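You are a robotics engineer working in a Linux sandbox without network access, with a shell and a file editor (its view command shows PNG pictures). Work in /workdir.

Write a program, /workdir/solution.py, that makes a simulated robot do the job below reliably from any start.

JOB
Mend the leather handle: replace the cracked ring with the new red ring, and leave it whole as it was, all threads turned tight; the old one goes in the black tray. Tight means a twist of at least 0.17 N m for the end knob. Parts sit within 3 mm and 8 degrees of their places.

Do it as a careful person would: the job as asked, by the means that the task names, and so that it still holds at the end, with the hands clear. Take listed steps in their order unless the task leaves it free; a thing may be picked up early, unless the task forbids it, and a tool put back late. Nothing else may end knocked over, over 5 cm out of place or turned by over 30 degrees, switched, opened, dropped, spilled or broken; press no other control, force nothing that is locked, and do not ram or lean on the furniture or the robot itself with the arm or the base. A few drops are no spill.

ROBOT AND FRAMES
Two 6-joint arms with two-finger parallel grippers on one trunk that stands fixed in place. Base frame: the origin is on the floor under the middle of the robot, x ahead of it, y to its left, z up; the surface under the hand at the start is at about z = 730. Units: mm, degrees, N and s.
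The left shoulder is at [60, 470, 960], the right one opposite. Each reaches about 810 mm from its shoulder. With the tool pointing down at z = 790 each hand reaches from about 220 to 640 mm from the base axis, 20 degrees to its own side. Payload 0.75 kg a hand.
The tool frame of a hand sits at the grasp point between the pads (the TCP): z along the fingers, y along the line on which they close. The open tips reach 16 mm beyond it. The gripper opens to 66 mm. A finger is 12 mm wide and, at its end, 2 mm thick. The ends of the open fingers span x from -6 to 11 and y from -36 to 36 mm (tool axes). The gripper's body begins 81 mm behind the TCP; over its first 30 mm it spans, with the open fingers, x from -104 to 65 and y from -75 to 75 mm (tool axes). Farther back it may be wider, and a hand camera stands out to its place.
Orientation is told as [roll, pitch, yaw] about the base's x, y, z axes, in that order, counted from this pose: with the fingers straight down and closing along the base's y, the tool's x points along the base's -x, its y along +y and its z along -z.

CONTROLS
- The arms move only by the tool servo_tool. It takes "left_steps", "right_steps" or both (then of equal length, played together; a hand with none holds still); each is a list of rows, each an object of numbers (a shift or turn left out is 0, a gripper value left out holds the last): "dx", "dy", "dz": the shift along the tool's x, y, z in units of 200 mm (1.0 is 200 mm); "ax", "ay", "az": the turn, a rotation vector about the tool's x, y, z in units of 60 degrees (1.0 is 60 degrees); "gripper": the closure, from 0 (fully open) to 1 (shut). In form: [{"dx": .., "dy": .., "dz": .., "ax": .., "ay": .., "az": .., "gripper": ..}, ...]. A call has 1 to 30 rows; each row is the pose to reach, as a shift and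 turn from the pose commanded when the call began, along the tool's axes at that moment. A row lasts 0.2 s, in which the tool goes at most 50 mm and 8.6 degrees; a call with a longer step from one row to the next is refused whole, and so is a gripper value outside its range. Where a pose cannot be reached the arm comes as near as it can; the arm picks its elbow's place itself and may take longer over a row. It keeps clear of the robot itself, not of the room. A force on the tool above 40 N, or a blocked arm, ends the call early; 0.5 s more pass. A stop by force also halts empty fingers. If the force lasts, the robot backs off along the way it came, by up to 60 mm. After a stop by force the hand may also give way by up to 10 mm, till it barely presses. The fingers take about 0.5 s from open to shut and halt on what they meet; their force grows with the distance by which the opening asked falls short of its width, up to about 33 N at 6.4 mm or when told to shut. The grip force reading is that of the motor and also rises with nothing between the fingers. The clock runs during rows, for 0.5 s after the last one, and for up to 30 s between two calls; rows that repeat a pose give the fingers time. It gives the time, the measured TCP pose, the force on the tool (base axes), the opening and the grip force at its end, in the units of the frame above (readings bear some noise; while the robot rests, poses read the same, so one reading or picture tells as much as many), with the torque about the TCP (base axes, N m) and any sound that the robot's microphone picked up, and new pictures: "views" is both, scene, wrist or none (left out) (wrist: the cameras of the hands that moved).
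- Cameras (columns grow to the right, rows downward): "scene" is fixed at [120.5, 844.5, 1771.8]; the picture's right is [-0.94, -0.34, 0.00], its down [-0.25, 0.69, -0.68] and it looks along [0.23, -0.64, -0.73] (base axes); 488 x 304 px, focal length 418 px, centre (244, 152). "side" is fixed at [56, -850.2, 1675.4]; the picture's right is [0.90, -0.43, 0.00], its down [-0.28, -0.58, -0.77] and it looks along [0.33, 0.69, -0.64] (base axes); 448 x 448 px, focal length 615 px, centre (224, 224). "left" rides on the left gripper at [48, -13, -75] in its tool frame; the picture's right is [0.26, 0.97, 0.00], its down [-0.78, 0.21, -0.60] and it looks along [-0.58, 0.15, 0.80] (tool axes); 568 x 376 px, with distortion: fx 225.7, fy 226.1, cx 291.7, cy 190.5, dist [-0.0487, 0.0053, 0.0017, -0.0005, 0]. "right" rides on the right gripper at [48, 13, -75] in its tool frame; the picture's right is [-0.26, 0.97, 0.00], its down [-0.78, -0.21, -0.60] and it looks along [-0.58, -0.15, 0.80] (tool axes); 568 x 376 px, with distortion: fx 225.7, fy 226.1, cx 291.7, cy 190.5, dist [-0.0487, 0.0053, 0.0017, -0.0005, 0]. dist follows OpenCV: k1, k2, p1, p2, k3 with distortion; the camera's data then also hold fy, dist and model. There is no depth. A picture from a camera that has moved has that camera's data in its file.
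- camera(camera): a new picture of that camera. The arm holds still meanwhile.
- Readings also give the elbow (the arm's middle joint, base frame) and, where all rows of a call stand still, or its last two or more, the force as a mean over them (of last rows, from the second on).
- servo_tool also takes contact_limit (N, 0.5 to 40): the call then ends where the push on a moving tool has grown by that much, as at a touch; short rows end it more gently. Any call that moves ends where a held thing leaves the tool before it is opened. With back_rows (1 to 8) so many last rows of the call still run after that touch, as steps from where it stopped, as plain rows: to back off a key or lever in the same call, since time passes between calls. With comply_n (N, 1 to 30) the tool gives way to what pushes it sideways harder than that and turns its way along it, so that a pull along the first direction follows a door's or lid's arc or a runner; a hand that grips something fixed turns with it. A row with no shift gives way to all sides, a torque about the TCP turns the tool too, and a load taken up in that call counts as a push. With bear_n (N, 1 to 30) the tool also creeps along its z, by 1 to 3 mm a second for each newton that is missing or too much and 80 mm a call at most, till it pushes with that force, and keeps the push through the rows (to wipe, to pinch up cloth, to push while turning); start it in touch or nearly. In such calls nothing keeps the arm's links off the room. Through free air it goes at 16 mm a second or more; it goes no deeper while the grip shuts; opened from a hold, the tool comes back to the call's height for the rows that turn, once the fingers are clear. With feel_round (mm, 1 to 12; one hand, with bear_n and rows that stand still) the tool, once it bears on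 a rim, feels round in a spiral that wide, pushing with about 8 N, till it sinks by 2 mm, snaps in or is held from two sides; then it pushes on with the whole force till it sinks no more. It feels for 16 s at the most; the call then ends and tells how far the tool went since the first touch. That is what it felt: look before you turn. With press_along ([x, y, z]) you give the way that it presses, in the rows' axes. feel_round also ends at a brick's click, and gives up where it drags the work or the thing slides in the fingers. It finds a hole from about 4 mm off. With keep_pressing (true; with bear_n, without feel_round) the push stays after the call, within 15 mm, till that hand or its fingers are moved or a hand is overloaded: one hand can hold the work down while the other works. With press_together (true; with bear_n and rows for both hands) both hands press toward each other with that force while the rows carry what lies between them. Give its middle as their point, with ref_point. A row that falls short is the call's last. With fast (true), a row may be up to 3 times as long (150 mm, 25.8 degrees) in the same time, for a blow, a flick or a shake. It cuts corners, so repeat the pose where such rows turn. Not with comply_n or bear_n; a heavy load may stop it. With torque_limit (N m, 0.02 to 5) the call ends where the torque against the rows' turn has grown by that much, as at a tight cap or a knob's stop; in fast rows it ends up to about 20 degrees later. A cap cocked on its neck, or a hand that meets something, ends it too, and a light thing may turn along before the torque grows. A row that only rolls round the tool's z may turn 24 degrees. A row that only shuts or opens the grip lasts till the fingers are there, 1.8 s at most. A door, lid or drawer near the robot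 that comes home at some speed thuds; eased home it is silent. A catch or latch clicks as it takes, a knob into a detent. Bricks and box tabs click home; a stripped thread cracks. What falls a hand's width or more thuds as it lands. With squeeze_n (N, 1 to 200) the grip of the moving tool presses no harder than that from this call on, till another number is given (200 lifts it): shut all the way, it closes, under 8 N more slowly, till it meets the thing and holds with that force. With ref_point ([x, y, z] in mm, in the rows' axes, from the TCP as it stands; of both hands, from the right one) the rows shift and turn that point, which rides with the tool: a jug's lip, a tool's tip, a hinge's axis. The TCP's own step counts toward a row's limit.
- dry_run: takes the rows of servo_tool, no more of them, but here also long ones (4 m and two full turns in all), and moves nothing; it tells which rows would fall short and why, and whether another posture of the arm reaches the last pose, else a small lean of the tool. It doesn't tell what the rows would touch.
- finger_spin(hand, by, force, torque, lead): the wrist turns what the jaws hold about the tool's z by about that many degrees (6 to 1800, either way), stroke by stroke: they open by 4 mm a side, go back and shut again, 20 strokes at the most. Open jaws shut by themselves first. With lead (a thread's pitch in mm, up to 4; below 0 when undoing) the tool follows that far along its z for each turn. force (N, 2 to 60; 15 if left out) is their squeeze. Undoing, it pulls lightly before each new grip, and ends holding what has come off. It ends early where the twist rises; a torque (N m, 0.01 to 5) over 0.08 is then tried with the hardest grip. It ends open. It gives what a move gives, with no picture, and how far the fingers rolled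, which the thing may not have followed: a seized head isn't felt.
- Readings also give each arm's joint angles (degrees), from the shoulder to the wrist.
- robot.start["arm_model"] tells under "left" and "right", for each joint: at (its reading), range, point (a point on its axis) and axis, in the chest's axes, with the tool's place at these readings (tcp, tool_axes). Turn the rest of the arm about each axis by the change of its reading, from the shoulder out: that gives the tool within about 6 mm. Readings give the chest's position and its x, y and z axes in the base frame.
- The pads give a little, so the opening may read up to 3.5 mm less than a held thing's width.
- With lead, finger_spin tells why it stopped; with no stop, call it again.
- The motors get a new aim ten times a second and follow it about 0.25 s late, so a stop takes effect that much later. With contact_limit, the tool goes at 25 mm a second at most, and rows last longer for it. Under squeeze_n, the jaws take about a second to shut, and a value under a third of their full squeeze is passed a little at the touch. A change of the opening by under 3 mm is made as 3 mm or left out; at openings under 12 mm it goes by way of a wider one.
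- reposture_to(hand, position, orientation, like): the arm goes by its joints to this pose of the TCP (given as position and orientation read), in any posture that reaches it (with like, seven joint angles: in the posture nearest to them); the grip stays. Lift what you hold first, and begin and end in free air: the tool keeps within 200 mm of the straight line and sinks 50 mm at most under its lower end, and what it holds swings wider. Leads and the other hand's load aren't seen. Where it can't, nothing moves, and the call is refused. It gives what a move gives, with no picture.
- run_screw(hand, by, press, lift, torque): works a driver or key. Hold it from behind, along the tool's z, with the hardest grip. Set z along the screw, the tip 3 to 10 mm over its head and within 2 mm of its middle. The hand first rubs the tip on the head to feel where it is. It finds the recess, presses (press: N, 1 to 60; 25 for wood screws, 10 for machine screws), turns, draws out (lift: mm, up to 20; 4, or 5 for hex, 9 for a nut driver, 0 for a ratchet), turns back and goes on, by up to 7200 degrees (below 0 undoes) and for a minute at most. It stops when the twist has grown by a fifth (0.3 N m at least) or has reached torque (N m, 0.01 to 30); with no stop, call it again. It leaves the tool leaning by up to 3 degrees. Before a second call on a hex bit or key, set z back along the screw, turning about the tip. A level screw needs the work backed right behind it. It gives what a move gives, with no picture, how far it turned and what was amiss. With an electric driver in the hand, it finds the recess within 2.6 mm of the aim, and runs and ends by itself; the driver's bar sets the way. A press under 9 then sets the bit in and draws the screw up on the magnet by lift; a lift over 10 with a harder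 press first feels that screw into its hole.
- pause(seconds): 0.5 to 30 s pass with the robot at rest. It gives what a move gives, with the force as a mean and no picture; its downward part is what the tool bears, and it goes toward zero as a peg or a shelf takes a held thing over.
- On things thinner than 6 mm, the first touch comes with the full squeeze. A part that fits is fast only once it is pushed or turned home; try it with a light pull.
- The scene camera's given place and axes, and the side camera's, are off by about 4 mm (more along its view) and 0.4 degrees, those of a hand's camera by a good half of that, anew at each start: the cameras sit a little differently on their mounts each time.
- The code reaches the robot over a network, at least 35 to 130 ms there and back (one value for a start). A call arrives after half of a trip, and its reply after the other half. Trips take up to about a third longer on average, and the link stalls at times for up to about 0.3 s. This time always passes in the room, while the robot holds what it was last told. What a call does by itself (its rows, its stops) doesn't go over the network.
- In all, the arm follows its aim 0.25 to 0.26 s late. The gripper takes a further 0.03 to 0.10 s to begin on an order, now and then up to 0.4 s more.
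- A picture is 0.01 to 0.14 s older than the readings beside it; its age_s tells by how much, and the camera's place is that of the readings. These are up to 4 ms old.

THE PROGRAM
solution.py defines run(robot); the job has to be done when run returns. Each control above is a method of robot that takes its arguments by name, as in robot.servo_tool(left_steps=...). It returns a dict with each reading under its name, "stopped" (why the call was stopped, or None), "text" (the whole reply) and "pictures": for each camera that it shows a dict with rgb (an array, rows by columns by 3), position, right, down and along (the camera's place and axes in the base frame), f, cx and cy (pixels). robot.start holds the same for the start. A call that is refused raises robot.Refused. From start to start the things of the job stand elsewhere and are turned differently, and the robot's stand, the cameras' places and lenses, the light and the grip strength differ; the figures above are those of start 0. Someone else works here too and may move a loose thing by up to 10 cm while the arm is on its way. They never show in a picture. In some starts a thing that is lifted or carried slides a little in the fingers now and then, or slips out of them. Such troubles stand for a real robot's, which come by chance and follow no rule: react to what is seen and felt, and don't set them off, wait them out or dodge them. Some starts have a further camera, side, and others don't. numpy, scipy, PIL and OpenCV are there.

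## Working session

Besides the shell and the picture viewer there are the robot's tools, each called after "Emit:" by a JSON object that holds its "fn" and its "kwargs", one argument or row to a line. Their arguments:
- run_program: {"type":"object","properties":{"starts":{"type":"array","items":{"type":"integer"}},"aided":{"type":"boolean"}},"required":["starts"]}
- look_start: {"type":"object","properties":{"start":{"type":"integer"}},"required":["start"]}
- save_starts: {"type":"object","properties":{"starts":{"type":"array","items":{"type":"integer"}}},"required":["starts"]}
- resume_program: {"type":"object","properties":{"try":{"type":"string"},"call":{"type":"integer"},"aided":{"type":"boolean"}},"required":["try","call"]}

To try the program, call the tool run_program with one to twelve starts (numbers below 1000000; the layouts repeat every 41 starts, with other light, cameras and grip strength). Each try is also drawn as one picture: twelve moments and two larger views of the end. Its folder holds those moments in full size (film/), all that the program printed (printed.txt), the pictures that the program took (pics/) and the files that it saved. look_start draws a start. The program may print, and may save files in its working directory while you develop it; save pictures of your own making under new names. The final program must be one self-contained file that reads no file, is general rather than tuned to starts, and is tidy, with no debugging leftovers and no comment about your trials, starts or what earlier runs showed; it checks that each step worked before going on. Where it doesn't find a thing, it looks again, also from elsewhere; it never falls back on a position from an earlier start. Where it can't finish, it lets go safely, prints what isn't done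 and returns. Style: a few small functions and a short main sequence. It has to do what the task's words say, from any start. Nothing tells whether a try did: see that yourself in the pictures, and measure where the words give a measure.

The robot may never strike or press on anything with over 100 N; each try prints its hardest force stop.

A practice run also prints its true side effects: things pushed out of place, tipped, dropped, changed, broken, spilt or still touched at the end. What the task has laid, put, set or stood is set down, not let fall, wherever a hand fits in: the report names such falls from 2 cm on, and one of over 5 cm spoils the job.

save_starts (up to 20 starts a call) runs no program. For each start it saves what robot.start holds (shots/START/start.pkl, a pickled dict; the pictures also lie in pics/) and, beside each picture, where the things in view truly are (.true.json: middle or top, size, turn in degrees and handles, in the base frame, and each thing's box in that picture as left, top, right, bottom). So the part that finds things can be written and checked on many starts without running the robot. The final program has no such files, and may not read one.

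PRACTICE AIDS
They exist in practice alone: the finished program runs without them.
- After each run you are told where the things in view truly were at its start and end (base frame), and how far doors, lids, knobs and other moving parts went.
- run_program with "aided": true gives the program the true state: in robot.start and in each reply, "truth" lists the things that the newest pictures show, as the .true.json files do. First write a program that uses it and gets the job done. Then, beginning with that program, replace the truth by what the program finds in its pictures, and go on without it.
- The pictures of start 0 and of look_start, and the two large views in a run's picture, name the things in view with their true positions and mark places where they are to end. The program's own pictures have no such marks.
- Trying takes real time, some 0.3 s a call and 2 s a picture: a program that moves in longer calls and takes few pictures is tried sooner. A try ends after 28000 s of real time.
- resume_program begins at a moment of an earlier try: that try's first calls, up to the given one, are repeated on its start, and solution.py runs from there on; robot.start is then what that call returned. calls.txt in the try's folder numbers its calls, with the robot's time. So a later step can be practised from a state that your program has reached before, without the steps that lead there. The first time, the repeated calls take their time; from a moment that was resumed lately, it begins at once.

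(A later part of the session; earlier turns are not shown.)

```bash
cd /workdir; cat runs/012_start1/notes.txt | cut -c1-200
```

```text
[0] STEP survey [] 0.0
[9] vice [358.  82. 730.] 0.52 [371.1  64.4 728.3]
[11] sight left 0.78 [-2.2 -4.2  2.3] [ 0.9 -0.5 -0.1]
[13] sight left 0.84 [ 0.4 -0.9  0.4] [-0.1  0.  -0.1]
[15] sight left 0.84 [ 0.6  0.1 -0.6] [0.2 0.2 0. ]
[17] sight left 0.79 [1.6 0.6 0.8] [-0.   0.3 -0.1]
[19] sight left 0.81 [ 0.3  1.2 -0.7] [-0.1 -0.6  0.4]
[21] sight left 0.81 [ 0.9  1.  -1. ] [0.  0.9 0.4]
[21] offsets [ 0.   0.9 -1.5 -0.5  0.7 -1.1] [[-1.1, 0.1, 0.4], [-0.7, -0.5, 0.3], [-0.2, 0.0, -0.5], [1.1, 0.2, 0.8], [-0.3, -0.2, 0.0], [0.3, 0.3, -0.6]]
[31] sight right 0.74 [  1.6  16.2 -10.5] [ 1.2  2.1 -0.1]
[33] sight right 0.63 [-4.3 -7.5 11.2] [ 0.3  0.3 -1.1]
[35] sight right 0.81 [-3.9 -5.7  6.3] [ 1.  -1.6  0.8]
[35] offsets [ 0.3  2.3 -4.5 -1.8  4.4 -0.7] [[4.2, 9.9, -12.4], [0.9, 1.4, -2.0], [-1.1, -2.0, 3.3]]
[35] tray 0.74 [342.5 343.4 730. ]
[35] tray 0.98 [ 409.5 -243.9  730. ]
[35] survey [375.9  64.4 730. ] -96.80327297194536 [(array([340., 338., 734.]), 0), (array([342.5, 343.4, 730. ]), 105), (array([ 409.5, -243.9,  730. ]), 80)] 0 110
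[35] STEP unscrew ['knob'] 45.5
[41] clasp knob 21.6 [ 0.2 -1.  -2.9]
[42] stroke 220 -0.07 [5.2, -3.7, -0.5] None
[46] clasp knob 21.3 [ 0.1 -1.4 -4.4]
[47] stroke 439 -0.06 [2.8, -1.6, 1.6] None
[52] clasp knob 21.3 [-1.  -1.2 -4.2]
[53] stroke 659 -0.07 [4.9, -3.0, 1.4] None
[57] clasp knob 21.3 [ 0.2 -1.2 -3.9]
[58] stroke 879 -0.04 [5.2, -3.3, 0.3] None
[63] clasp knob 21.3 [-0.8 -1.3 -4.4]
[64] stroke 1099 -0.02 [3.6, -1.5, 2.0] None
[68] clasp knob 21.3 [-1.1 -1.2 -3.2]
[69] stroke 1319 -0.04 [4.0, -4.4, 1.6] None
[73] clasp knob 21.3 [-0.5 -1.1 -3.4]
[74] stroke 1539 -0.03 [3.2, -3.9, 0.9] None
[75] pull 0.6 -12.4
[80] clasp knob 21.3 [-0.5 -0.8 -2.7]
[81] stroke 1759 -0.04 [3.4, -2.9, 0.3] None
[82] pull 0.2 -13.0
[86] clasp knob 21.3 [ 0.2 -1.  -5.2]
[87] stroke 1979 -0.07 [2.0, -1.5, 1.7] None
[88] pull 0.7 -14.2
[92] clasp knob 21.3 [-0.1 -0.8 -4.9]
[93] stroke 2198 -0.04 [3.5, -2.6, 1.8] None
[94] pull 4.8 -2.4
[95] pull 4.7 -2.9
[99] down knob [ 2.7 -1.6  2.7] 3.6
[103] knob shows 0.85 [0.2, 0.73] [375.  243.7 732. ] 0
[103] STEP take_off ['lug'] 231.7
[106] lug yaw 0.88 -3.966787286339553
[110] clasp lug 22.7 [-0.4 -0.9 -2.6]
[114] down lug [ 0.5 -2.4  0.7] 5.3
[117] lug shows 0.79 [0.42, 1.11] [315.3 226.5 729.7] 0
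[117] STEP take_off ['ferrule'] 260.7
[124] clasp ferrule 26.0 [-0.7 -0.1 -2.6]
[128] down ferrule [ 4.4 -3.2  0.7] 2.0
[131] ferrule shows 0.67 [0.0, 0.03] [453.9 241.4 729.7] 0
[131] STEP take_off ['brown ring'] 290.1
[134] clasp brown ring 24.4 [-0.1 -0.6 -4.2]
[136] TROUBLE a part slipped out of the fingers
[137] STEP take_off ['brown ring'] 307.3
[142] clasp brown ring 11.5 [-1.1 -0.5 -3.4]
[148] leads brown ring [(0.97, [378.0, 164.0]), (0.88, [378.0, 176.0]), (0.22, [452.0, -44.0]), (0.1, [180.0, 788.0]), (0.07, [388.0, 308.0]), (0.06, [462.0, -198.0])]
[151] brown ring shows 0.92 [0.44, 0.14] [387.2 176.8 730. ] 0
[151] STEP take_off ['upper cream ring'] 339.7
[156] clasp upper cream ring 24.4 [ 0.2 -0.5 -3.3]
[161] down upper cream ring [ 1.7 -3.4  1. ] 4.5
[164] upper cream ring shows 0.73 [0.05, 0.13] [436.2 360.1 732.7] 0
[164] STEP take_off ['green ring'] 369.9
[169] clasp green ring 24.4 [-0.1 -0.5 -4.7]
[174] down green ring [ 0.7 -3.3  0.3] 3.7
[178] green ring shows 0.85 [-0.15, 0.14] [298.7 165.1 732.5] 1
[178] STEP take_off ['lower cream ring'] 403.2
[182] clasp lower cream ring 24.1 [ 0.1 -0.8 -2.8]
[186] down lower cream ring [-1.3 -4.1  1.1] 4.2
[190] lower cream ring shows 0.71 [0.08, 0.16] [418.3 419.9 731.6] 0
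[190] STEP take_off ['cracked ring'] 432.5
[197] clasp cracked ring 24.6 [-4.1  1.5 -7. ]
[200] tray 0.67 [ 431.7 -223.   730. ]
[200] tray 0.5 [571.  -31.1 730. ]
[200] tray 0.62 [ 755.8 -254.2  730. ]
[204] tray 0.54 [ 696.  -501.4  730. ]
[204] tray 0.46 [ 678.2 -157.1  730. ]
[204] tray 0.45 [ 559.1 -488.1  730. ]
[204] TROUBLE the black tray was not found
[206] inspect cracked ring [-4.1  0.  -7. ] [-3.9 -0.2 -7.8] [-0.4 -0.7  1.8] 0.83
[210] tray 0.45 [ 549.1 -477.2  730. ]
[210] tray 0.49 [ 547. -188.  730.]
[210] tray 0.95 [ 417.7 -229.4  730. ]
[212] tray 0.57 [ 430.6 -223.2  730. ]
[212] tray 0.54 [554.4 -14.6 730. ]
[212] tray 0.64 [ 756.6 -255.9  730. ]
[213] TROUBLE a part slipped out of the fingers
[214] STEP take_off ['cracked ring'] 437.4
[220] clasp cracked ring 12.0 [-2.9  0.4 -6.4]
[229] leads cracked ring [(0.29, [454.0, -44.0]), (0.09, [376.0, 378.0]), (0.08, [378.0, 36.0]), (0.07, [396.0, 410.0]), (0.07, [502.0, 22.0])]
[232] cracked ring shows 0.06 [0.01, 0.01] [439.1 -31.9 734.1] 89
[235] cracked ring shows 0.3 [0.03, 0.06] [413.6 384.6 740.9] 89
[237] cracked ring shows 0.76 [0.07, 0.16] [418.5 418.9 731.7] 0
[243] leads cracked ring [(0.64, [232.0, -408.0]), (0.14, [378.0, 50.0]), (0.09, [458.0, -200.0]), (0.08, [180.0, -438.0]), (0.08, [414.0, 70.0]), (0.07, [388.0, -168.0])]
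[246] cracked ring shows 0.73 [0.24, 0.03] [ 255.6 -399.2  736.1] 0
[246] STEP discard ['cracked ring'] 561.1
[248] cracked ring shows 0.7 [0.26, -0.02] [ 254.  -399.1  732.1] 0
[250] cracked ring shows 0.67 [0.23, 0.02] [ 254.5 -399.8  734. ] 0
[251] clasp cracked ring 24.4 [ 2.7 -0.4 -5.4]
[255] tray 0.48 [ 502.9 -476.1  730. ]
[255] tray 0.9 [ 410.3 -243.3  730. ]
[257] tray 0.14 [ 770.1 -549.4  730. ]
[257] tray 0.82 [ 422.5 -235.1  730. ]
[259] tray 0.87 [ 427.4 -236.6  730. ]
[262] down cracked ring [3.1 0.4 6.7] 2.7
[265] cracked ring shows 0.94 [0.28, 0.05] [ 430.6 -236.   740.9] 0
[267] tray 0.86 [ 425.  -236.9  730. ]
[267] STEP put_on ['red ring'] 561.1
[271] red ring shows 0.95 [0.77, 0.02] [345.4 348.7 736.9] 0
[275] red ring shows 0.89 [0.72, 0.01] [345.5 349.3 735.7] 0
[276] clasp red ring 24.9 [-0.6  0.1 -7.4]
[280] inspect red ring [-0.6 -0.  -7.4] [ 0.9 -0.1 -8.5] [-0.5 -1.6 -0.7] 0.86
[280] rod 0.63 0.84 [-1.   1.1 -0. ]
[283] thread red ring [ 0.3 -0.1 -8. ] 0.9
[285] seat red ring 0.7 2.0
[286] STEP put_on ['lower cream ring'] 655.6
[290] lower cream ring shows 0.8 [0.06, 0.14] [418.  421.  731.2] 0
[292] lower cream ring shows 0.72 [0.06, 0.1] [418.6 421.3 730.3] 0
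[293] clasp lower cream ring 24.4 [-0.3  0.9 -5.2]
[296] inspect lower cream ring [-0.3  0.  -5.2] [-0.6 -0.1 -4.3] [-0.7 -0.1 -1.5] 0.94
[296] rod 0.63 0.84 [-0.1  1.1 -0. ]
[301] thread lower cream ring [-0.2 -0.7 -7.8] 1.1
[303] seat lower cream ring -1.5 0.9
[304] STEP put_on ['green ring'] 690.2
[307] green ring shows 0.83 [-0.18, 0.14] [298.6 165.6 732.7] 1
[311] green ring shows 0.79 [-0.09, 0.12] [298.7 165.7 731.3] 1
[312] clasp green ring 24.1 [ 0.4  0.  -5.4]
[315] inspect green ring [ 0.4 -0.1 -5.4] [ 0.9 -0.1 -7. ] [-1.2 -1.1  2.5] 0.87
[315] rod 0.6 0.84 [-0.9  1.1 -0. ]
[318] thread green ring [-0.1 -0.2 -7.5] 0.8
[320] seat green ring 0.4 2.8
[321] STEP put_on ['upper cream ring'] 723.1
[324] upper cream ring shows 0.74 [0.05, 0.12] [436.2 364.4 732.9] 0
[326] upper cream ring shows 0.71 [0.06, 0.11] [436.7 364.8 731.6] 0
[328] upper cream ring shows 0.75 [0.07, 0.13] [436.5 365.1 731.5] 0
[329] clasp upper cream ring 24.4 [-0.1 -0.4 -4.8]
[333] inspect upper cream ring [-0.1  0.  -4.8] [ 0.6 -0.2 -5.1] [1.3 1.4 0.2] 0.92
[333] rod 0.73 0.83 [ 0.   1.2 -0. ]
[340] thread upper cream ring [ 0.3  0.4 -9.5] 0.3
[342] seat upper cream ring 29.2 2.1
[342] TROUBLE the upper cream ring sticks above its place
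[344] inspect upper cream ring [ 0.3 -0.2 -5.1] [-2.  -0.1 -1.2] [-1.7 -2.1  2.7] 0.93
[348] down upper cream ring [0.9 0.3 0.9] 2.9
[352] upper cream ring shows 0.76 [0.05, 0.12] [435.5 364.9 732.8] 0
[352] STEP put_on ['upper cream ring'] 780.3
[354] upper cream ring shows 0.75 [0.05, 0.13] [434.2 365.1 733.4] 0
[356] upper cream ring shows 0.72 [0.05, 0.11] [434.7 365.6 732.1] 0
[357] clasp upper cream ring 24.9 [-1.   0.2 -5.3]
[361] inspect upper cream ring [-1.  -0.  -5.3] [-0.2 -0.2 -6.3] [ 0.4  1.  -1. ] 0.92
[361] rod 0.8 0.84 [-0.6  1.2 -0. ]
[364] thread upper cream ring [ 0.3 -0.6 -8.2] 1.6
[366] seat upper cream ring 34.9 -1.1
[366] TROUBLE the upper cream ring sticks above its place
[368] inspect upper cream ring [-0.5 -0.2 -6. ] [-3.5 -0.1  0.2] [-1.1 -2.1 -0.9] 0.94
[373] down upper cream ring [0.5 1.1 0.7] 1.7
[377] upper cream ring shows 0.67 [0.06, 0.13] [450.  365.1 732. ] 0
[377] STEP put_on ['upper cream ring'] 826.9
[380] upper cream ring shows 0.78 [0.04, 0.12] [450.2 369.2 732.7] 0
[384] upper cream ring shows 0.72 [0.07, 0.13] [449.6 365.4 731.2] 0
[388] upper cream ring shows 0.73 [0.06, 0.14] [450.8 369.5 731.2] 0
[392] upper cream ring shows 0.72 [0.08, 0.13] [449.4 365.4 731.3] 0
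[393] clasp upper cream ring 23.8 [-4.1 -0.6 -5. ]
[397] inspect upper cream ring [-4.1  0.1 -5. ] [-4.1 -0.1 -4.7] [1.2 1.7 2.2] 0.85
[397] rod 0.78 0.81 [-0.1  1.  -0. ]
[401] thread upper cream ring [ 0.3 -0.4 -7.8] 0.7
[404] seat upper cream ring 0.6 3.0
[405] STEP put_on ['brown ring'] 903.3
[408] brown ring shows 0.92 [0.41, 0.17] [385.3 177.6 732.4] 0
[411] brown ring shows 0.94 [0.35, 0.19] [385.8 177.6 730.1] 0
[413] brown ring shows 0.92 [0.38, 0.15] [385.8 177.6 729.8] 0
[414] clasp brown ring 24.4 [ 0.2  0.6 -3.7]
[416] inspect brown ring [ 0.2 -0.  -3.7] [ 1.  -0.1 -3.9] [ 0.  -0.6  3.3] 0.89
[416] rod 0.75 0.82 [-0.8  1.4 -0. ]
[421] thread brown ring [ 0.2 -0.6 -8.4] 1.2
[423] seat brown ring 26.1 -0.9
[423] TROUBLE the brown ring sticks above its place
[425] inspect brown ring [ 0.9 -0.1 -3.8] [ 0.4 -0.1 -3.4] [0.6 0.2 1.8] 0.88
[428] down brown ring [ 1.  -3.  -0.1] 3.6
[431] brown ring shows 0.91 [0.35, 0.16] [390.6 181.5 731.7] 0
[431] STEP put_on ['brown ring'] 949.6
[433] brown ring shows 0.94 [0.39, 0.17] [390.4 183.1 731.8] 0
[436] brown ring shows 0.92 [0.38, 0.15] [391.5 183.2 730.2] 0
[438] brown ring shows 0.91 [0.38, 0.15] [391.4 183.4 730.2] 0
[439] clasp brown ring 24.6 [-0.  -0.4 -3.5]
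[441] inspect brown ring [-0.  -0.1 -3.5] [-0.2 -0.1 -3.9] [-0.9 -0.3  1.2] 0.87
[441] rod 0.69 0.83 [-0.7  1.2 -0. ]
[447] thread brown ring [ 0.4 -1.2 -8.4] 1.2
[449] seat brown ring 26.7 3.2
[449] TROUBLE the brown ring sticks above its place
[451] inspect brown ring [-0.3 -0.1 -3.8] [-0.4 -0.1 -3.8] [ 0.4 -0.4  0.4] 0.9
[455] down brown ring [ 1.9 -1.2 -0.2] 4.2
[458] brown ring shows 0.93 [0.33, 0.17] [391.  182.8 731.8] 0
[458] STEP put_on ['brown ring'] 999.3
[460] brown ring shows 0.92 [0.39, 0.18] [390.8 184.4 732.1] 0
[462] brown ring shows 0.91 [0.38, 0.14] [391.9 184.6 730. ] 0
[463] clasp brown ring 24.6 [ 1.  1. -5.]
[466] inspect brown ring [ 1.  -0.1 -5. ] [ 1.3 -0.1 -5.6] [-0.7  0.2  3. ] 0.92
[466] rod 0.62 0.84 [-0.9  1.2 -0. ]
[474] thread brown ring [ 0.5 -0.8 -7.6] 1.4
[476] seat brown ring 26.6 -1.1
[476] TROUBLE the brown ring sticks above its place
[478] inspect brown ring [ 1.2 -0.2 -5.4] [ 1.  -0.1 -5.4] [ 0.8 -1.6  1.3] 0.86
[482] down brown ring [ 0.8 -1.9  0. ] 4.5
[486] brown ring shows 0.91 [0.35, 0.15] [390.3 182.4 732. ] 0
[486] STEP put_on ['brown ring'] 1052.2
[488] brown ring shows 0.93 [0.4, 0.18] [389.9 184.2 732. ] 0
[490] brown ring shows 0.92 [0.36, 0.14] [390.8 184.4 730.3] 0
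[492] brown ring shows 0.92 [0.37, 0.13] [391.3 184.1 729.8] 0
[493] clasp brown ring 24.1 [ 1.4 -0.8 -3.9]
[495] inspect brown ring [ 1.4 -0.1 -3.9] [ 1.1 -0.1 -4.1] [-0.1  0.7  1.9] 0.89
[495] rod 0.67 0.83 [-1.   1.3 -0. ]
[501] thread brown ring [ 0.3 -0.8 -7.2] 1.1
[503] seat brown ring 26.3 -0.9
[503] TROUBLE the brown ring sticks above its place
[505] inspect brown ring [ 1.  -0.1 -4. ] [ 0.5 -0.2 -3.4] [-0.6 -0.5  0.4] 0.85
[509] down brown ring [ 1.9 -1.7 -0.3] 3.3
[512] brown ring shows 0.91 [0.34, 0.16] [390.9 182.7 731.8] 0
[512] STEP put_on ['brown ring'] 1100.0
[514] brown ring shows 0.94 [0.4, 0.18] [391.  184.3 732.1] 0
[516] brown ring shows 0.93 [0.36, 0.12] [392.9 184.1 730.4] 0
[518] brown ring shows 0.9 [0.38, 0.12] [392.2 184.6 730.2] 0
[519] clasp brown ring 24.4 [ 0.1 -0.4 -3.8]
[521] inspect brown ring [ 0.1 -0.  -3.8] [-0.8 -0.1 -4.1] [0.7 0.2 0.6] 0.82
[521] rod 0.62 0.83 [-0.7  0.9 -0. ]
[527] thread brown ring [ 0.7 -0.7 -8.9] 1.0
[530] seat brown ring -0.3 2.9
[531] STEP put_on ['ferrule'] 1133.2
[533] ferrule shows 0.69 [-0.0, 0.02] [453.4 241.5 729.9] 0
[535] ferrule shows 0.54 [-0.03, -0.01] [454.1 242.4 731. ] 0
[536] clasp ferrule 25.5 [-1.   1.1 -1.5]
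[539] inspect ferrule [-1.  -0.1 -1.5] [-0.1 -0.2 -2. ] [-1.2 -1.2 -4.2] 0.7
[539] rod 0.9 0.81 [0.3 0.8 0. ]
[547] thread ferrule [ 0.1 -0.5 -8.4] 1.4
[549] seat ferrule 13.5 -0.5
[549] TROUBLE the ferrule sticks above its place
[551] inspect ferrule [-0.6 -0.2 -1.3] [-1.2 -0.2 -0.9] [1.7 2.3 7.1] 0.63
[552] TROUBLE a part slipped out of the fingers
[553] STEP put_on ['ferrule'] 1172.5
[557] clasp ferrule 11.5 [-1.   0.2 -2. ]
[564] leads ferrule [(1.22, [340.0, 338.0]), (0.94, [340.0, 350.0]), (0.43, [490.0, 164.0]), (0.25, [454.0, -46.0]), (0.25, [486.0, 174.0]), (0.1, [380.0, 34.0])]
[567] ferrule shows 0.24 [0.02, 0.01] [360.1 313.6 754.3] 90
[569] ferrule shows 0.68 [-0.0, -0.0] [499.9 181.3 730.6] 0
[571] ferrule shows 0.64 [-0.04, -0.03] [500.9 181.5 729.8] 0
[573] ferrule shows 0.69 [-0.06, -0.05] [501.9 181.3 728.8] 0
[574] clasp ferrule 26.3 [-4.2  0.4 -3.2]
[578] down ferrule [ 4.6 -3.3  1.1] 1.9
[581] ferrule shows 0.71 [-0.03, -0.03] [453.7 316.3 732.7] 0
[583] ferrule shows 0.61 [-0.01, 0.03] [451.3 317.6 732.1] 0
[585] ferrule shows 0.57 [-0.03, -0.01] [451.7 317.5 731.1] 0
[586] clasp ferrule 25.8 [ 0.7  0.6 -3. ]
[589] inspect ferrule [ 0.7  0.  -3. ] [ 0.2 -0.2 -2.6] [-0.   0.7 -2.9] 0.64
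[589] rod 0.91 0.82 [0.3 0.8 0. ]
[593] thread ferrule [-0.3 -0.1 -7.7] 1.3
[596] seat ferrule 0.4 -1.8
[597] STEP put_on ['lug'] 1258.8
[600] lug shows 0.78 [0.26, 0.8] [314.9 228.4 731.3] 0
[602] lug shows 0.73 [0.19, 0.75] [315.7 228.7 730.1] 0
[604] lug shows 0.72 [0.18, 0.74] [315.8 228.6 730.2] 0
[605] clasp lug 22.7 [ 0.2  0.6 -2.2]
[608] inspect lug [ 0.2 -0.  -2.2] [-0.8 -0.4 -1. ] [0.2 1.4 0.9] 0.77
[608] rod 0.83 0.69 [ 1.8  0.2 -0. ]
[611] thread lug [ 0.  -0.1 -7.8] 0.2
[614] seat lug -0.7 0.2
[615] STEP align ['lug'] 1289.6
[617] lug yaw 0.85 -4.697476526624399
[619] lug yaw 0.89 -5.558374905109474
[622] clasp lug 22.7 [ 0.1 -0.8 -1.8]
[626] lug yaw 0.88 0.36125332502817287
[626] STEP screw_on ['knob'] 1307.3
[628] knob shows 0.87 [0.19, 0.8] [375.5 243.8 731.8] 0
[630] knob shows 0.84 [0.18, 0.75] [376.1 243.9 730.7] 0
[631] clasp knob 21.3 [-0.6  1.1 -5.4]
[632] TROUBLE a part slipped out of the fingers
[633] STEP screw_on ['knob'] 1318.3
[637] clasp knob 11.8 [ 0.2 -0.6 -3.1]
[643] leads knob [(1.21, [340.0, 338.0]), (0.95, [340.0, 350.0]), (0.79, [368.0, 232.0]), (0.71, [370.0, 242.0]), (0.16, [382.0, 32.0]), (0.1, [454.0, -42.0])]
[646] knob shows 0.23 [0.01, 0.01] [371.5 321.9 756.3] 89
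[648] knob shows 0.89 [0.2, 0.73] [376.1 243.6 731.2] 0
[650] knob shows 0.89 [0.2, 0.76] [376.4 243.7 731.3] 0
[652] knob shows 0.86 [0.18, 0.71] [376.9 244.1 730.4] 0
[654] knob shows 0.87 [0.18, 0.7] [377.1 244.  730.2] 0
[655] clasp knob 21.3 [ 0.3  0.6 -3.7]
[658] inspect knob [ 0.3  0.  -3.7] [-0.2  0.1 -2.8] [-0.   0.2 -2.3] 0.84
[658] rod 0.93 0.82 [ 0.3  0.7 -0. ]
[662] thread knob [-0.1  2.7  0.6] -1.3
[663] felt knob [ 0.5 -0.7 -4.8] 3.2 ['the left tool went since the first touch: [-0.8, -1.5, -5.1]', 'stopped in row 2 (left hand): it sank and bears again, or is held from two sides; the commanded p
[664] seat knob 0.2 0.9
[670] clasp knob 21.3 [-0.6  1.3 -2.7]
[671] stroke 1940 0.04 [3.8, -4.8, 1.0] None
[675] clasp knob 21.3 [-0.4  1.7 -5. ]
[676] stroke 1721 0.09 [1.9, -3.4, 1.5] None
[680] clasp knob 21.3 [-0.6  1.5 -3.9]
[681] stroke 1501 0.06 [2.2, -1.7, 0.9] None
[688] clasp knob 21.3 [-0.4  1.7 -4. ]
[689] stroke 1281 0.06 [2.4, -4.0, 2.3] None
[690] pull 0.6 -14.5
[694] clasp knob 21.3 [-0.2  1.6 -3.8]
[695] stroke 1062 0.06 [2.8, -3.8, 1.7] None
[700] clasp knob 21.3 [-0.1  1.5 -3.7]
[701] stroke 842 0.08 [3.2, -3.6, 2.8] None
[706] clasp knob 21.3 [-0.8  0.3 -2.1]
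[707] stroke 623 0.04 [3.0, -3.0, -0.4] None
[712] clasp knob 21.3 [-0.1  1.1 -4.1]
[713] stroke 403 0.08 [2.4, -2.4, 1.1] None
[717] clasp knob 21.3 [-1.3  1.2 -4.3]
[718] stroke 398 -0.04 [1.2, -1.8, 2.1] stopped in row 5 (left hand): the torque grew by the amount asked; the commanded pose is now the measured one
[719] tighten 393 0.05 0.06
[720] tighten 388 0.06 0.06
[721] tighten 383 0.07 0.06
[722] tighten 378 0.08 0.06
[723] tighten 373 0.03 0.06
[724] tighten 368 0.05 0.06
[725] tighten 363 0.09 0.06
[726] tighten 358 0.07 0.06
[727] tighten 353 0.09 0.06
[728] tighten 348 0.04 0.06
[729] tighten 343 0.04 0.06
[730] tighten 338 0.07 0.06
[735] clasp knob 22.1 [-0.2  0.2 -4.1]
[737] stroke 119 0.05 [2.5, -1.7, -0.8] None
[742] clasp knob 21.8 [-0.9  1.6 -3.9]
[744] stroke -99 0.31 [1.2, -3.5, 3.1] None
[745] tighten -104 0.27 0.06
[746] tighten -109 0.25 0.06
[751] clasp knob 21.8 [-0.1  1.2 -4.5]
[752] stroke -110 -0.19 [0.9, -1.6, 4.3] stopped in row 4 (left hand): the torque grew by the amount asked; the commanded pose is now the measured one
[753] tighten -115 0.32 0.06
[754] tighten -120 0.29 0.06
```

View /workdir/runs/012_start1/film.png

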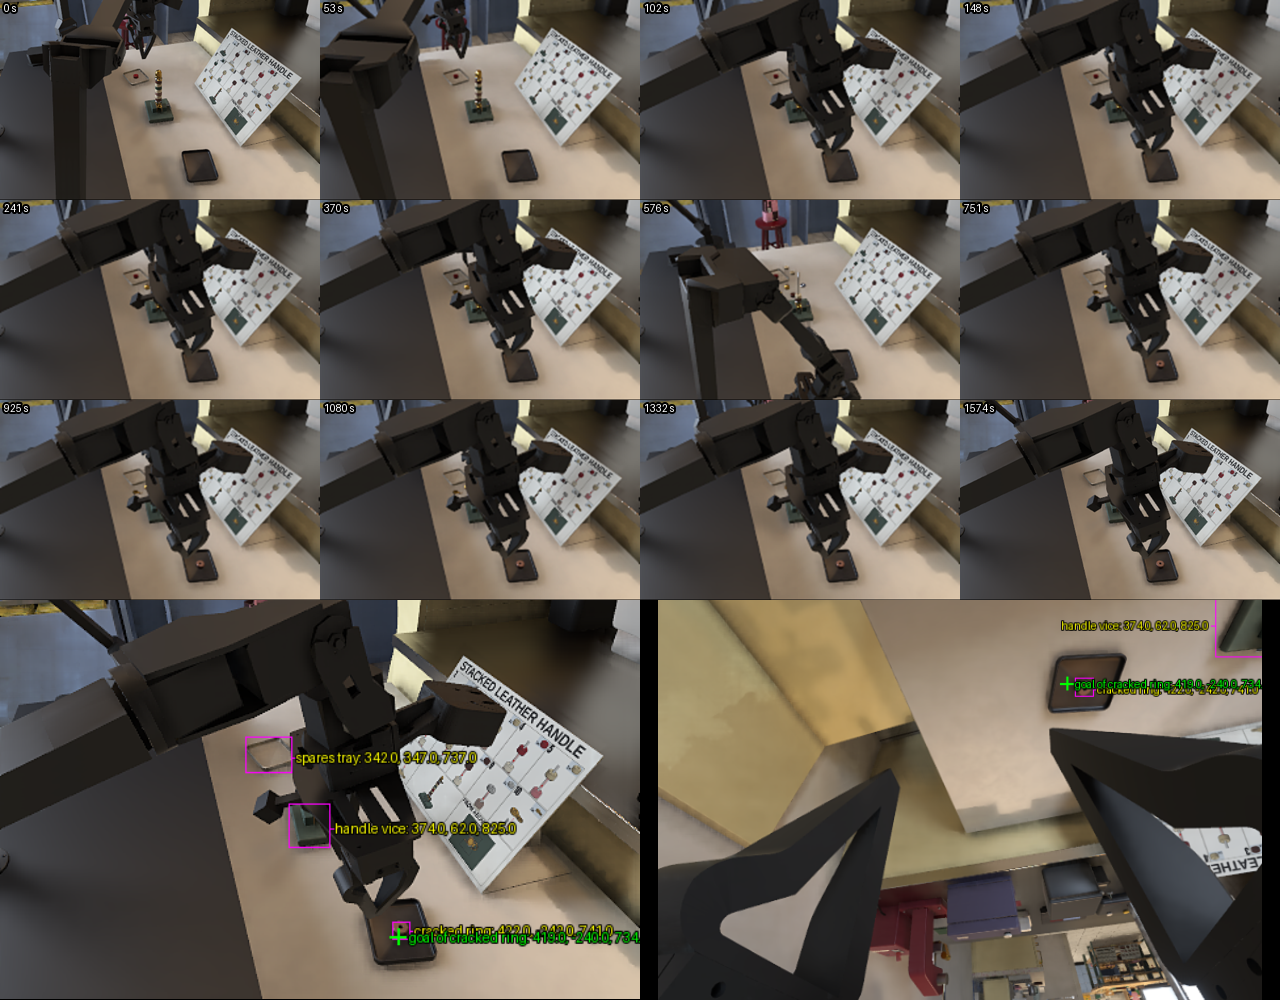

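```bash
cd /workdir && for s in 7 0 4; do echo == $s; grep -v -e "clasp knob" -e "^.... stroke" runs/012_start$s/notes.txt | cut -c1-180 | head -n 92 | grep -v -e STEP; done
```

```text
== 7
[9] vice [446. 142. 730.] 0.81 [445.4 115.8 731.7]
[11] sight left 0.76 [0.4 0.4 0.8] [-0.2 -0.1 -0.2]
[13] sight left 0.69 [ 0.3 -0.7 -0.5] [-0.1 -0.2 -0.2]
[15] sight left 0.77 [-0.1  0.2  0.3] [0.1 0.2 0.1]
[17] sight left 0.86 [ 0.7  0.2 -0.5] [0.2 0.2 0.1]
[19] sight left 0.81 [-0.6  0.4  0.5] [-0.2 -0.3  0.2]
[21] sight left 0.81 [-0.8  0.6  0.1] [-0.2 -0.6  0.1]
[21] offsets [-0.   0.4 -0.4  0.3  1.6 -0.1] [[-0.3, 0.3, 0.4], [0.1, -0.4, -0.2], [-0.2, 0.1, 0.1], [0.6, 0.0, -0.5], [-0.0, -0.0, 0.6], [-0.2, 0.2, 0.1]]
[30] sight right 0.64 [ -0.3 -17.4   3.9] [ 0.3 -1.8 -2.9]
[32] sight right 0.54 [ 12.6  11.6 -11.7] [-0.1  1.5  0.8]
[34] sight right 0.71 [ 1.2 -0.4 -2.1] [ 1.3 -2.1 -0.7]
[34] offsets [ 0.4 -0.5  0.6  1.  -1.  -1.7] [[-9.1, -8.4, 7.7], [3.1, 4.5, -3.8], [0.8, -0.0, -1.0]]
[34] tray 0.71 [362.1 386.9 730. ]
[34] tray 0.97 [ 362.2 -198.7  730. ]
[34] survey [435.8 121.4 730. ] -85.53804579409774 [(array([364., 388., 734.]), 0), (array([362.1, 386.9, 730. ]), 95), (array([ 362.2, -198.7,  730. ]), 90)] 0 110
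[74] pull 0.6 -19.3
[80] pull 0.3 -15.1
[87] pull 0.6 -15.2
[93] pull 7.3 -2.3
[94] pull 5.8 -1.6
[98] down knob [ 5.8 -2.7 -0.8] 2.0
[102] knob shows 0.82 [0.2, 0.72] [454.7 299.2 730.8] 1
[104] lug yaw 0.89 -4.398511773563257
[107] clasp lug 22.8 [ 0.7  0.1 -0.7]
[111] down lug [ 3.  -2.6 -0.6] 4.5
[114] lug shows 0.76 [0.24, 0.82] [392.  285.2 730.6] 0
[118] clasp ferrule 26.0 [-0.4  0.2 -2.4]
[122] down ferrule [ 1.8 -2.  -0.9] -0.5
[125] ferrule shows 0.64 [-0.02, -0.05] [467.3 360.3 728.4] 0
[129] clasp brown ring 24.4 [ 0.2  0.5 -4. ]
[134] down brown ring [ 2.7 -1.4 -0.5] 5.9
[137] brown ring shows 0.89 [0.29, 0.05] [452.4 238.4 731.6] 0
[142] clasp upper cream ring 24.4 [ 0.3  0.9 -4.7]
[146] down upper cream ring [ 1.4 -2.4 -1.5] 2.2
[149] upper cream ring shows 0.78 [0.06, 0.14] [465.7 419.6 728.2] 0
[153] clasp green ring 24.2 [ 0.2  0.7 -4.4]
[157] down green ring [ 2.9 -1.1 -0.6] 3.0
[160] green ring shows 0.88 [-0.19, 0.15] [346.2 255.6 731.9] 0
[165] clasp lower cream ring 24.4 [ 0.5  1.1 -4.5]
[169] down lower cream ring [ 4.4 -4.2 -1.3] 4.6
[172] lower cream ring shows 0.71 [0.06, 0.14] [498.2 461.8 729.4] 0
[177] clasp cracked ring 24.2 [-4.5  1.  -6.8]
[181] down cracked ring [ 0.3 -7.   0.5] 1.7
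[184] cracked ring shows 0.85 [0.21, -0.01] [329.8  84.9 730.4] 1
[189] cracked ring shows 0.93 [0.22, -0.01] [332.8  84.  732.1] 1
[192] cracked ring shows 0.9 [0.31, 0.09] [332.2  78.9 732.6] 1
[195] cracked ring shows 0.82 [0.25, -0.02] [334.1  83.5 731. ] 0
[197] cracked ring shows 0.84 [0.28, 0.02] [334.1  83.2 730.4] 0
[198] clasp cracked ring 24.6 [-6.  -0.4 -6. ]
[202] tray 0.56 [ 541.2 -458.9  730. ]
[202] tray 0.37 [ 834.3 -114.   730. ]
[206] tray 0.55 [ 462.1 -199.8  730. ]
[206] tray 0.96 [ 361.5 -198.4  730. ]
[209] tray 0.7 [ 373.1 -210.9  730. ]
[209] tray 0.42 [ 462.8 -336.8  730. ]
[209] TROUBLE the black tray was not found
[211] inspect cracked ring [-6.  0. -6.] [-4.4  0.1 -8.5] [ 0.4  0.4 -0.5] 0.85
[215] tray 0.55 [ 464.5 -202.1  730. ]
[215] tray 0.96 [ 361.5 -198.4  730. ]
[217] tray 0.54 [ 539.6 -461.6  730. ]
[217] tray 0.37 [ 821.9 -109.8  730. ]
[221] tray 0.55 [ 461.9 -203.6  730. ]
[221] tray 0.91 [ 363.2 -198.8  730. ]
[223] tray 0.7 [ 372.9 -209.8  730. ]
[223] tray 0.39 [ 479.9 -339.5  730. ]
[223] TROUBLE the black tray was not found
[225] inspect cracked ring [-5.3  0.3 -6.9] [-4.4  0.1 -8.5] [ 0.6 -1.1  1.7] 0.88
[229] tray 0.92 [ 363.2 -198.7  730. ]
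[231] tray 0.52 [ 601.  -526.1  730. ]
[231] tray 0.38 [ 820.9 -111.8  730. ]
[235] tray 0.55 [ 467.1 -201.7  730. ]
[235] tray 0.95 [ 363.3 -199.   730. ]
[237] tray 0.68 [ 373.5 -210.3  730. ]
[237] tray 0.4 [ 477.6 -344.7  730. ]
[237] TROUBLE the black tray was not found
[239] inspect cracked ring [-5.   0.2 -7.5] [-4.5  0.1 -8.5] [ 0.6 -0.5  0.8] 0.88
[243] tray 0.56 [ 461.9 -202.   730. ]
[243] tray 0.92 [ 362.7 -200.7  730. ]
[245] tray 0.53 [ 598.1 -533.2  730. ]
[245] tray 0.35 [ 836.3 -114.4  730. ]
[249] tray 0.57 [ 463.8 -202.1  730. ]
[249] tray 0.96 [ 363.3 -199.   730. ]
== 0
[9] vice [462.  82. 730.] 0.82 [484.   69.5 730.2]
[11] sight left 0.82 [ 1.3  1.5 -0.9] [ 0.4  0.  -0.1]
[13] sight left 0.61 [-0.7  0.4  0.5] [ 0.3  0.2 -0.1]
[15] sight left 0.58 [0.9 1.3 0.1] [-0.1  0.  -0.4]
[17] sight left 0.47 [ 2.3 -0.9 -1.7] [-0.2  0.  -0.4]
[19] sight left 0.81 [-0.4  0.2  0. ] [-0.2 -0.1  0.6]
[21] sight left 0.79 [-0.4  0.6  0.3] [-0.3 -0.3  0.4]
[21] offsets [ 0.   0.  -0.1  0.4 -0.3  1.6] [[-0.3, -0.1, -0.1], [-0.9, -0.4, 0.7], [-0.2, 0.7, 0.3], [1.7, -0.8, -1.3], [-0.3, 0.1, -0.1], [-0.2, 0.3, 0.2]]
[30] sight right 0.63 [-18.6 -16.5   7.6] [2.  2.3 3.9]
[32] sight right 0.36 [ 9.9  4.4 -9.4] [1.2 0.6 1.4]
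[34] sight right 0.42 [ 0.1 -6.4 -5.7] [ 3.8 -2.2  0.9]
[34] offsets [ 1.3  4.  -4.4 -3.4 -1.3  4.2] [[-0.7, -1.6, -0.4]]
[34] tray 0.78 [434.3 329.2 730. ]
[34] tray 0.94 [ 468.8 -217.7  730. ]
[34] survey [484.8  67.3 730. ] -99.01058502966966 [(array([438., 326., 734.]), 0), (array([434.3, 329.2, 730. ]), 110), (array([ 468.8, -217.7,  730. ]), 95)] 25 50
[104] stroke 896 -0.06 [-4.1, 6.1, -0.5] None
[111] stroke 996 -0.07 [-4.9, 4.7, 0.0] None
[119] stroke 1096 -0.07 [-6.2, 6.4, -0.4] None
[127] stroke 1195 -0.07 [-2.7, 3.9, 0.4] None
[134] stroke 1295 -0.11 [-3.2, 4.9, 0.4] None
[140] stroke 1394 -0.07 [-5.2, 5.4, 1.0] None
[147] stroke 1494 -0.06 [-3.6, 5.2, -0.3] None
[148] pull 0.1 -6.3
[154] stroke 1593 -0.07 [-4.1, 5.9, -0.7] None
[155] pull 0.2 -8.0
[161] stroke 1693 -0.1 [-4.5, 6.1, 0.3] None
[162] pull -0.0 -4.0
[168] stroke 1792 -0.07 [-4.5, 7.1, 0.1] None
[169] pull 0.7 -9.6
[175] stroke 1892 -0.04 [-5.7, 6.1, 0.0] None
[176] pull 0.2 -8.3
[183] stroke 1992 -0.05 [-2.4, 4.3, -0.2] None
[184] pull 0.3 -6.7
[190] stroke 2092 -0.04 [-3.7, 3.6, -0.7] None
[191] pull 0.4 -9.2
[197] stroke 2191 -0.05 [-2.7, 5.1, -0.2] None
[198] pull 2.6 -2.7
[205] stroke 2290 -0.05 [-3.8, 4.4, -1.6] None
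[206] pull 3.9 -1.9
[207] pull 4.5 -1.9
[211] down knob [5.9 0.6 0.9] 0.0
[215] knob shows 0.88 [0.19, 0.68] [494.4 234.6 732. ] 1
[218] lug yaw 0.9 -5.473078492628105
[221] clasp lug 22.8 [-2.4 -1.1 -3. ]
[225] down lug [ 4.8 -3.8  1.1] 3.3
[228] lug shows 0.87 [0.26, 0.87] [552.2 258.2 731.2] 1
[232] clasp ferrule 26.4 [-2.4 -0.1 -1.6]
[236] down ferrule [ 2.7 -2.6  1.1] 2.5
[239] ferrule shows 0.67 [-0.07, -0.1] [431.3 216.3 731.7] 0
[245] clasp brown ring 24.8 [-4.8 -0.9 -4.1]
[250] down brown ring [ 3.7 -4.8  1.3] 4.7
[253] brown ring shows 0.96 [0.24, 0.12] [536.2 317.2 731.6] 0
[261] clasp upper cream ring 24.8 [-5.5 -0.7 -4.5]
[265] down upper cream ring [ 5.8 -2.8  0.7] 2.5
[268] upper cream ring shows 0.64 [0.06, 0.14] [554.5 199.6 729.7] 1
[271] clasp green ring 24.8 [-4.4 -1.1 -4.7]
[275] down green ring [ 5.  -6.4  0.9] -0.4
[278] green ring shows 0.96 [-0.06, 0.16] [372.5 226.1 731. ] 0
[281] clasp lower cream ring 24.8 [-2.8 -0.7 -4.5]
[285] down lower cream ring [ 4.3 -2.8  0.2] 2.6
[288] lower cream ring shows 0.58 [0.06, 0.14] [522.4 378.8 730.9] 0
[293] clasp cracked ring 24.8 [-4.7 -1.1 -5.9]
[297] down cracked ring [ 1.3 -5.3  0.1] 0.8
[300] cracked ring shows 0.89 [0.22, 0.06] [383.7  61.4 731.2] 1
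[305] cracked ring shows 0.92 [0.24, 0.06] [395.2  63.8 720. ] 1
[308] cracked ring shows 0.9 [0.22, 0.05] [395.2  62.  717.9] 1
[312] cracked ring shows 0.92 [0.24, -0.01] [395.4  62.1 717.8] 0
[313] clasp cracked ring 23.7 [-6.9 -0.9 -6.8]
[316] tray 0.76 [ 724.9 -150.7  730. ]
[316] TROUBLE the right arm cannot reach [ 652. -169.  952.]
[318] inspect cracked ring [-6.9 -0.1 -6.8] [ -2.2  -0.5 -11.5] [-0.6  0.2  0.9] 0.8
[318] TROUBLE the right arm cannot reach [ 653. -170.  952.]
[320] inspect cracked ring [-4.6  0.3 -7.4] [ -2.3  -0.5 -11.5] [-0.2  0.3  0.4] 0.78
[320] TROUBLE the right arm cannot reach [ 658. -169.  952.]
[322] inspect cracked ring [-3.9  0.2 -8.2] [ -2.   -0.6 -11.9] [-4.   0.6  5.7] 0.79
[322] TROUBLE the right arm cannot reach [ 658. -169.  952.]
[324] inspect cracked ring [-3.5  0.1 -8.9] [ -1.9  -0.7 -12.1] [-3.1  0.   4.2] 0.8
[324] TROUBLE the right arm cannot reach [ 658. -170.  953.]
[326] inspect cracked ring [-3.1 -0.3 -9.8] [ -2.   -0.6 -11.9] [-0.8 -0.2  1. ] 0.8
[326] TROUBLE the right arm cannot reach [ 659. -170.  947.]
== 4
[9] vice [412. 260. 730.] 0.45 [430.2 234.8 728.3]
[9] TROUBLE the handle in its vice was not found
[17] vice [412. 260. 730.] 0.87 [429.5 234.6 728.9]
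[19] sight left 0.85 [0.5 0.5 1. ] [ 0.2 -0.1 -0.1]
[21] sight left 0.8 [ 0.3 -0.5 -0.1] [-0.3  0.1 -0.1]
[23] sight left 0.82 [0.2 0.7 0.3] [ 0.2  0.  -0.1]
[25] sight left 0.89 [ 0.8  0.4 -0.3] [0.4 0.1 0.1]
[27] sight left 0.85 [-0.7 -0.1  0.1] [-0.1 -0.5  0.1]
[29] sight left 0.82 [-0.6  0.3 -0. ] [-0.1 -0.6 -0.1]
[29] offsets [-0.   0.6 -0.8  1.5  0.2  0.6] [[-0.3, 0.1, 0.2], [-0.0, -0.6, -0.1], [-0.2, 0.2, 0.1], [0.7, 0.3, -0.2], [-0.2, -0.0, 0.3], [-0.1, 0.1, -0.1]]
[39] sight right 0.7 [-9.2 -1.6 11.2] [ 2.  -6.7 -0.7]
[41] sight right 0.68 [-3.  -2.9 -2.6] [ 3.  -2.8 -1.3]
[43] sight right 0.0 [ 2.1 -4.2 -7. ] [ 4.2 -2.2 -2.8]
[43] offsets [-2.3  3.1 -4.3  4.6  2.4 -1.5] [[-1.1, -1.7, 0.1], [-1.9, -2.2, -1.8]]
[43] tray 0.73 [363.2 474.6 730. ]
[43] tray 0.95 [417.4 -66.  730. ]
[43] survey [426.2 222.  730. ] -84.21877455134339 [(array([364., 480., 734.]), 0), (array([363.2, 474.6, 730. ]), 95), (array([417.4, -66. , 730. ]), 90)] 0 110
[85] pull 0.8 -14.9
[92] pull 0.7 -15.4
[99] pull 0.3 -13.9
[105] stroke 2196 -0.02 [3.0, -2.0, 0.2] None
[106] pull 6.4 -2.8
[107] pull 6.1 -1.7
[112] down knob [ 8.3 -0.1 -1.2] 3.6
[116] knob shows 0.85 [0.21, 0.74] [473.5 416.9 729.7] 1
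[118] lug yaw 0.92 -9.235101885438041
[121] clasp lug 22.8 [ 0.6  0.5 -0.8]
[125] down lug [ 4.  -1.  -0.5] 3.6
[128] lug shows 0.74 [0.19, 0.74] [423.8 371.3 730. ] 0
[132] clasp ferrule 26.4 [-1.1  1.9 -2.4]
[137] down ferrule [ 2.4  0.3 -1. ] 5.6
[140] ferrule shows 0.62 [0.08, 0.06] [467.4 477.3 726.8] 0
[144] clasp brown ring 24.8 [ 0.6  1.7 -3.9]
[148] down brown ring [ 3.1 -0.7 -1.1] -0.9
[151] brown ring shows 0.9 [0.41, 0.12] [483.4 358.6 730. ] 0
[154] clasp upper cream ring 24.8 [-0.7  2.1 -4.2]
[158] down upper cream ring [ 0.9  0.5 -0.9] 4.7
[161] upper cream ring shows 0.69 [0.05, 0.1] [359.5 357.  730.7] 0
[164] clasp green ring 24.8 [-0.6  1.2 -4.6]
[168] down green ring [ 3.5 -1.5 -0.5] 3.0
[171] green ring shows 0.95 [-0.06, 0.18] [452.  534.9 731.3] 0
[175] clasp lower cream ring 24.6 [-0.3  1.6 -3.7]
[179] down lower cream ring [ 2.7 -0.6 -1. ] 3.3
[182] lower cream ring shows 0.67 [0.05, 0.1] [301.8 370.7 731. ] 0
[185] clasp cracked ring 24.8 [-4.4  2.2 -6.5]
[189] down cracked ring [ 0.4 -4.4 -0.8] 0.1
[192] cracked ring shows 0.91 [0.21, 0.06] [389.5  96.9 729.8] 0
[197] cracked ring shows 0.93 [0.18, 0.0] [400.4 105.1 723.5] 0
[201] cracked ring shows 0.9 [0.25, 0.04] [403.3 105.7 719.1] 0
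[201] TROUBLE the cracked ring cannot be taken where it lies
[206] cracked ring shows 0.74 [0.26, 0.05] [390.4  99.9 727.8] 0
[209] cracked ring shows 0.85 [0.26, 0.03] [390.2 100.6 729. ] 0
[210] clasp cracked ring 24.0 [-0.3  0.4 -5. ]
[213] down cracked ring [ 0.9 -0.2 -1.2] 5.4
[216] cracked ring shows 0.88 [0.25, 0.05] [390.7 101.7 730.8] 0
[221] cracked ring shows 0.91 [0.2, 0.01] [399.2 105.7 725.3] 0
[225] cracked ring shows 0.93 [0.23, 0.06] [401.9 106.1 720.5] 0
[225] TROUBLE the cracked ring cannot be taken where it lies
[231] cracked ring shows 0.69 [0.26, 0.07] [392.9 101.6 724.5] 0
[235] cracked ring shows 0.8 [0.27, 0.04] [391.  102.4 729.4] 0
[237] cracked ring shows 0.81 [0.28, 0.03] [390.6 102.8 729.5] 0
[238] clasp cracked ring 24.8 [-0.7 -0.4 -4.9]
[241] down cracked ring [ 0.8 -1.  -0.4] 3.0
[244] cracked ring shows 0.85 [0.27, 0.07] [391.8 100.  731.1] 0
[249] cracked ring shows 0.92 [0.22, -0.01] [404.2 106.9 721.7] 0
[252] cracked ring shows 0.89 [0.21, -0.01] [405.  105.4 719.4] 0
[252] TROUBLE the cracked ring cannot be taken where it lies
[258] cracked ring shows 0.82 [0.22, 0.04] [393.9  97.7 729.8] 0
[262] cracked ring shows 0.87 [0.25, 0.05] [392.4 100.9 729.8] 0
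[266] cracked ring shows 0.88 [0.27, 0.03] [392.5 100.9 729.4] 0
[267] clasp cracked ring 24.3 [ 1.1 -0.6 -6.9]
[270] down cracked ring [-0.1 -1.  -0.6] 4.1
[273] cracked ring shows 0.88 [0.25, 0.06] [388.7 100.6 731. ] 0
[278] cracked ring shows 0.93 [0.21, 0.0] [401.1 107.7 721.7] 0
[278] TROUBLE the cracked ring cannot be taken where it lies
[284] cracked ring shows 0.77 [0.2, 0.01] [390.8  98.8 728.8] 0
[288] cracked ring shows 0.87 [0.25, 0.05] [389.5 101.6 729.5] 0
```

```bash
cd /workdir && python3 tl.py 012_start1 333 344; python3 tl.py 012_start1 416 424;  python3 tl.py 012_start1 526 531
```

```text
333 look<thread<put_on<attempt
334 l 747 settle<thread<put_on<a [376.   65.4 931. ] -52 err [ 0.1 -0.5  0.9] F [ 2 -1  1] -0.08 w 24.4
335 l 749 settle<thread<put_on<a [374.9  64.9 928.3] -52 err [-1.  -1.  -1.9] F [ 2 -1  1] -0.05 w 24.4
336 l 750 settle<thread<put_on<a [376.4  66.2 932.3] -52 err [0.5 0.3 2.2] F [ 1 -1  1] -0.04 w 24.4
337 l 752 settle<thread<put_on<a [375.6  65.3 931. ] -52 err [-0.3 -0.7  0.8] F [ 1 -2  1] -0.05 w 24.4
338 l 753 settle<thread<put_on<a [375.6  66.1 930.4] -52 err [-0.3  0.2  0.3] F [1 0 1] -0.06 w 24.4
339 look<thread<put_on<attempt
340 l 756 move<press<thread<put_ [376.2  66.3 916.5] -52 err [0.6 0.2 0.2] F [-1  1  0] -0.05 w 24.4
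341 l 758 move<seat<put_on<attem [378.4  63.1 905.7] -52 err [ 2.5 -1.7 33.6] F [-7 10 31] 0.0 w 23.8
342 l 762 move<press<seat<put_on [377.9  63.1 898.3] -52 err [-0.5  0.1  1.6] F [0 1 2] 0.01 w 23.8
343 l 764 move<let_go<attempt [378.2  63.3 950.3] -52 err [ 0.3  0.2 -1.7] F [ 0  0 -2] -0.03 w 23.8
344 look<let_go<attempt
416 look<thread<put_on<attempt
417 l 923 settle<thread<put_on<a [374.   67.1 924.9] -52 err [-0.7  0.6 -4. ] F [0 0 1] -0.01 w 24.4
418 l 925 settle<thread<put_on<a [374.4  66.2 930.2] -52 err [-0.3 -0.3  1.3] F [ 1 -2  1] -0.04 w 24.4
419 l 926 settle<thread<put_on<a [374.4  67.1 928.4] -52 err [-0.3  0.6 -0.5] F [0 0 2] -0.05 w 24.4
420 look<thread<put_on<attempt
421 l 929 move<press<thread<put_ [374.8  65.9 916.4] -52 err [ 0.5 -1.2  2. ] F [2 0 1] -0.01 w 24.4
422 l 931 move<seat<put_on<attem [376.1  64.8 908.1] -52 err [ 0.6 -0.3 23.2] F [-4  7 23] -0.02 w 24.1
423 l 934 move<press<seat<put_on [375.2  65.6 907.9] -52 err [-0.9  0.7  8.8] F [ 0  1 -1] -0.01 w 24.1 stopped in row 7 (left hand): the force on the tool changed by as much
424 l 936 move<let_go<attempt [374.6  65.4 952.3] -52 err [-0.5 -0.2  0.3] F [ 0  0 -2] 0.01 w 24.1
526 look<thread<put_on<attempt
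527 l 1126 move<press<thread<put_ [376.6  63.9 916.1] -52 err [ 0.6 -0.5  0.8] F [0 0 1] -0.02 w 24.4
528 l 1128 move<seat<put_on<attem [376.9  63.9 885.7] -52 err [0.3 0.3 0.7] F [1 1 2] 0.01 w 24.4
529 l 1130 move<press<seat<put_on [376.6  64.7 881.8] -52 err [-0.3  0.8  5.1] F [-1  0  3] -0.04 w 24.4 stopped in row 6 (left hand): the force on the tool changed by as much
530 l 1132 move<press<seat<put_on [376.7  64.2 881.7] -52 err [-0.2  0.3  5. ] F [0 1 3] -0.03 w 24.4
531 l 1133 grip<seat<put_on<attem [374.9  65.5 880.9] -51 F [-1  1  0] -0.06 w 41.4
```

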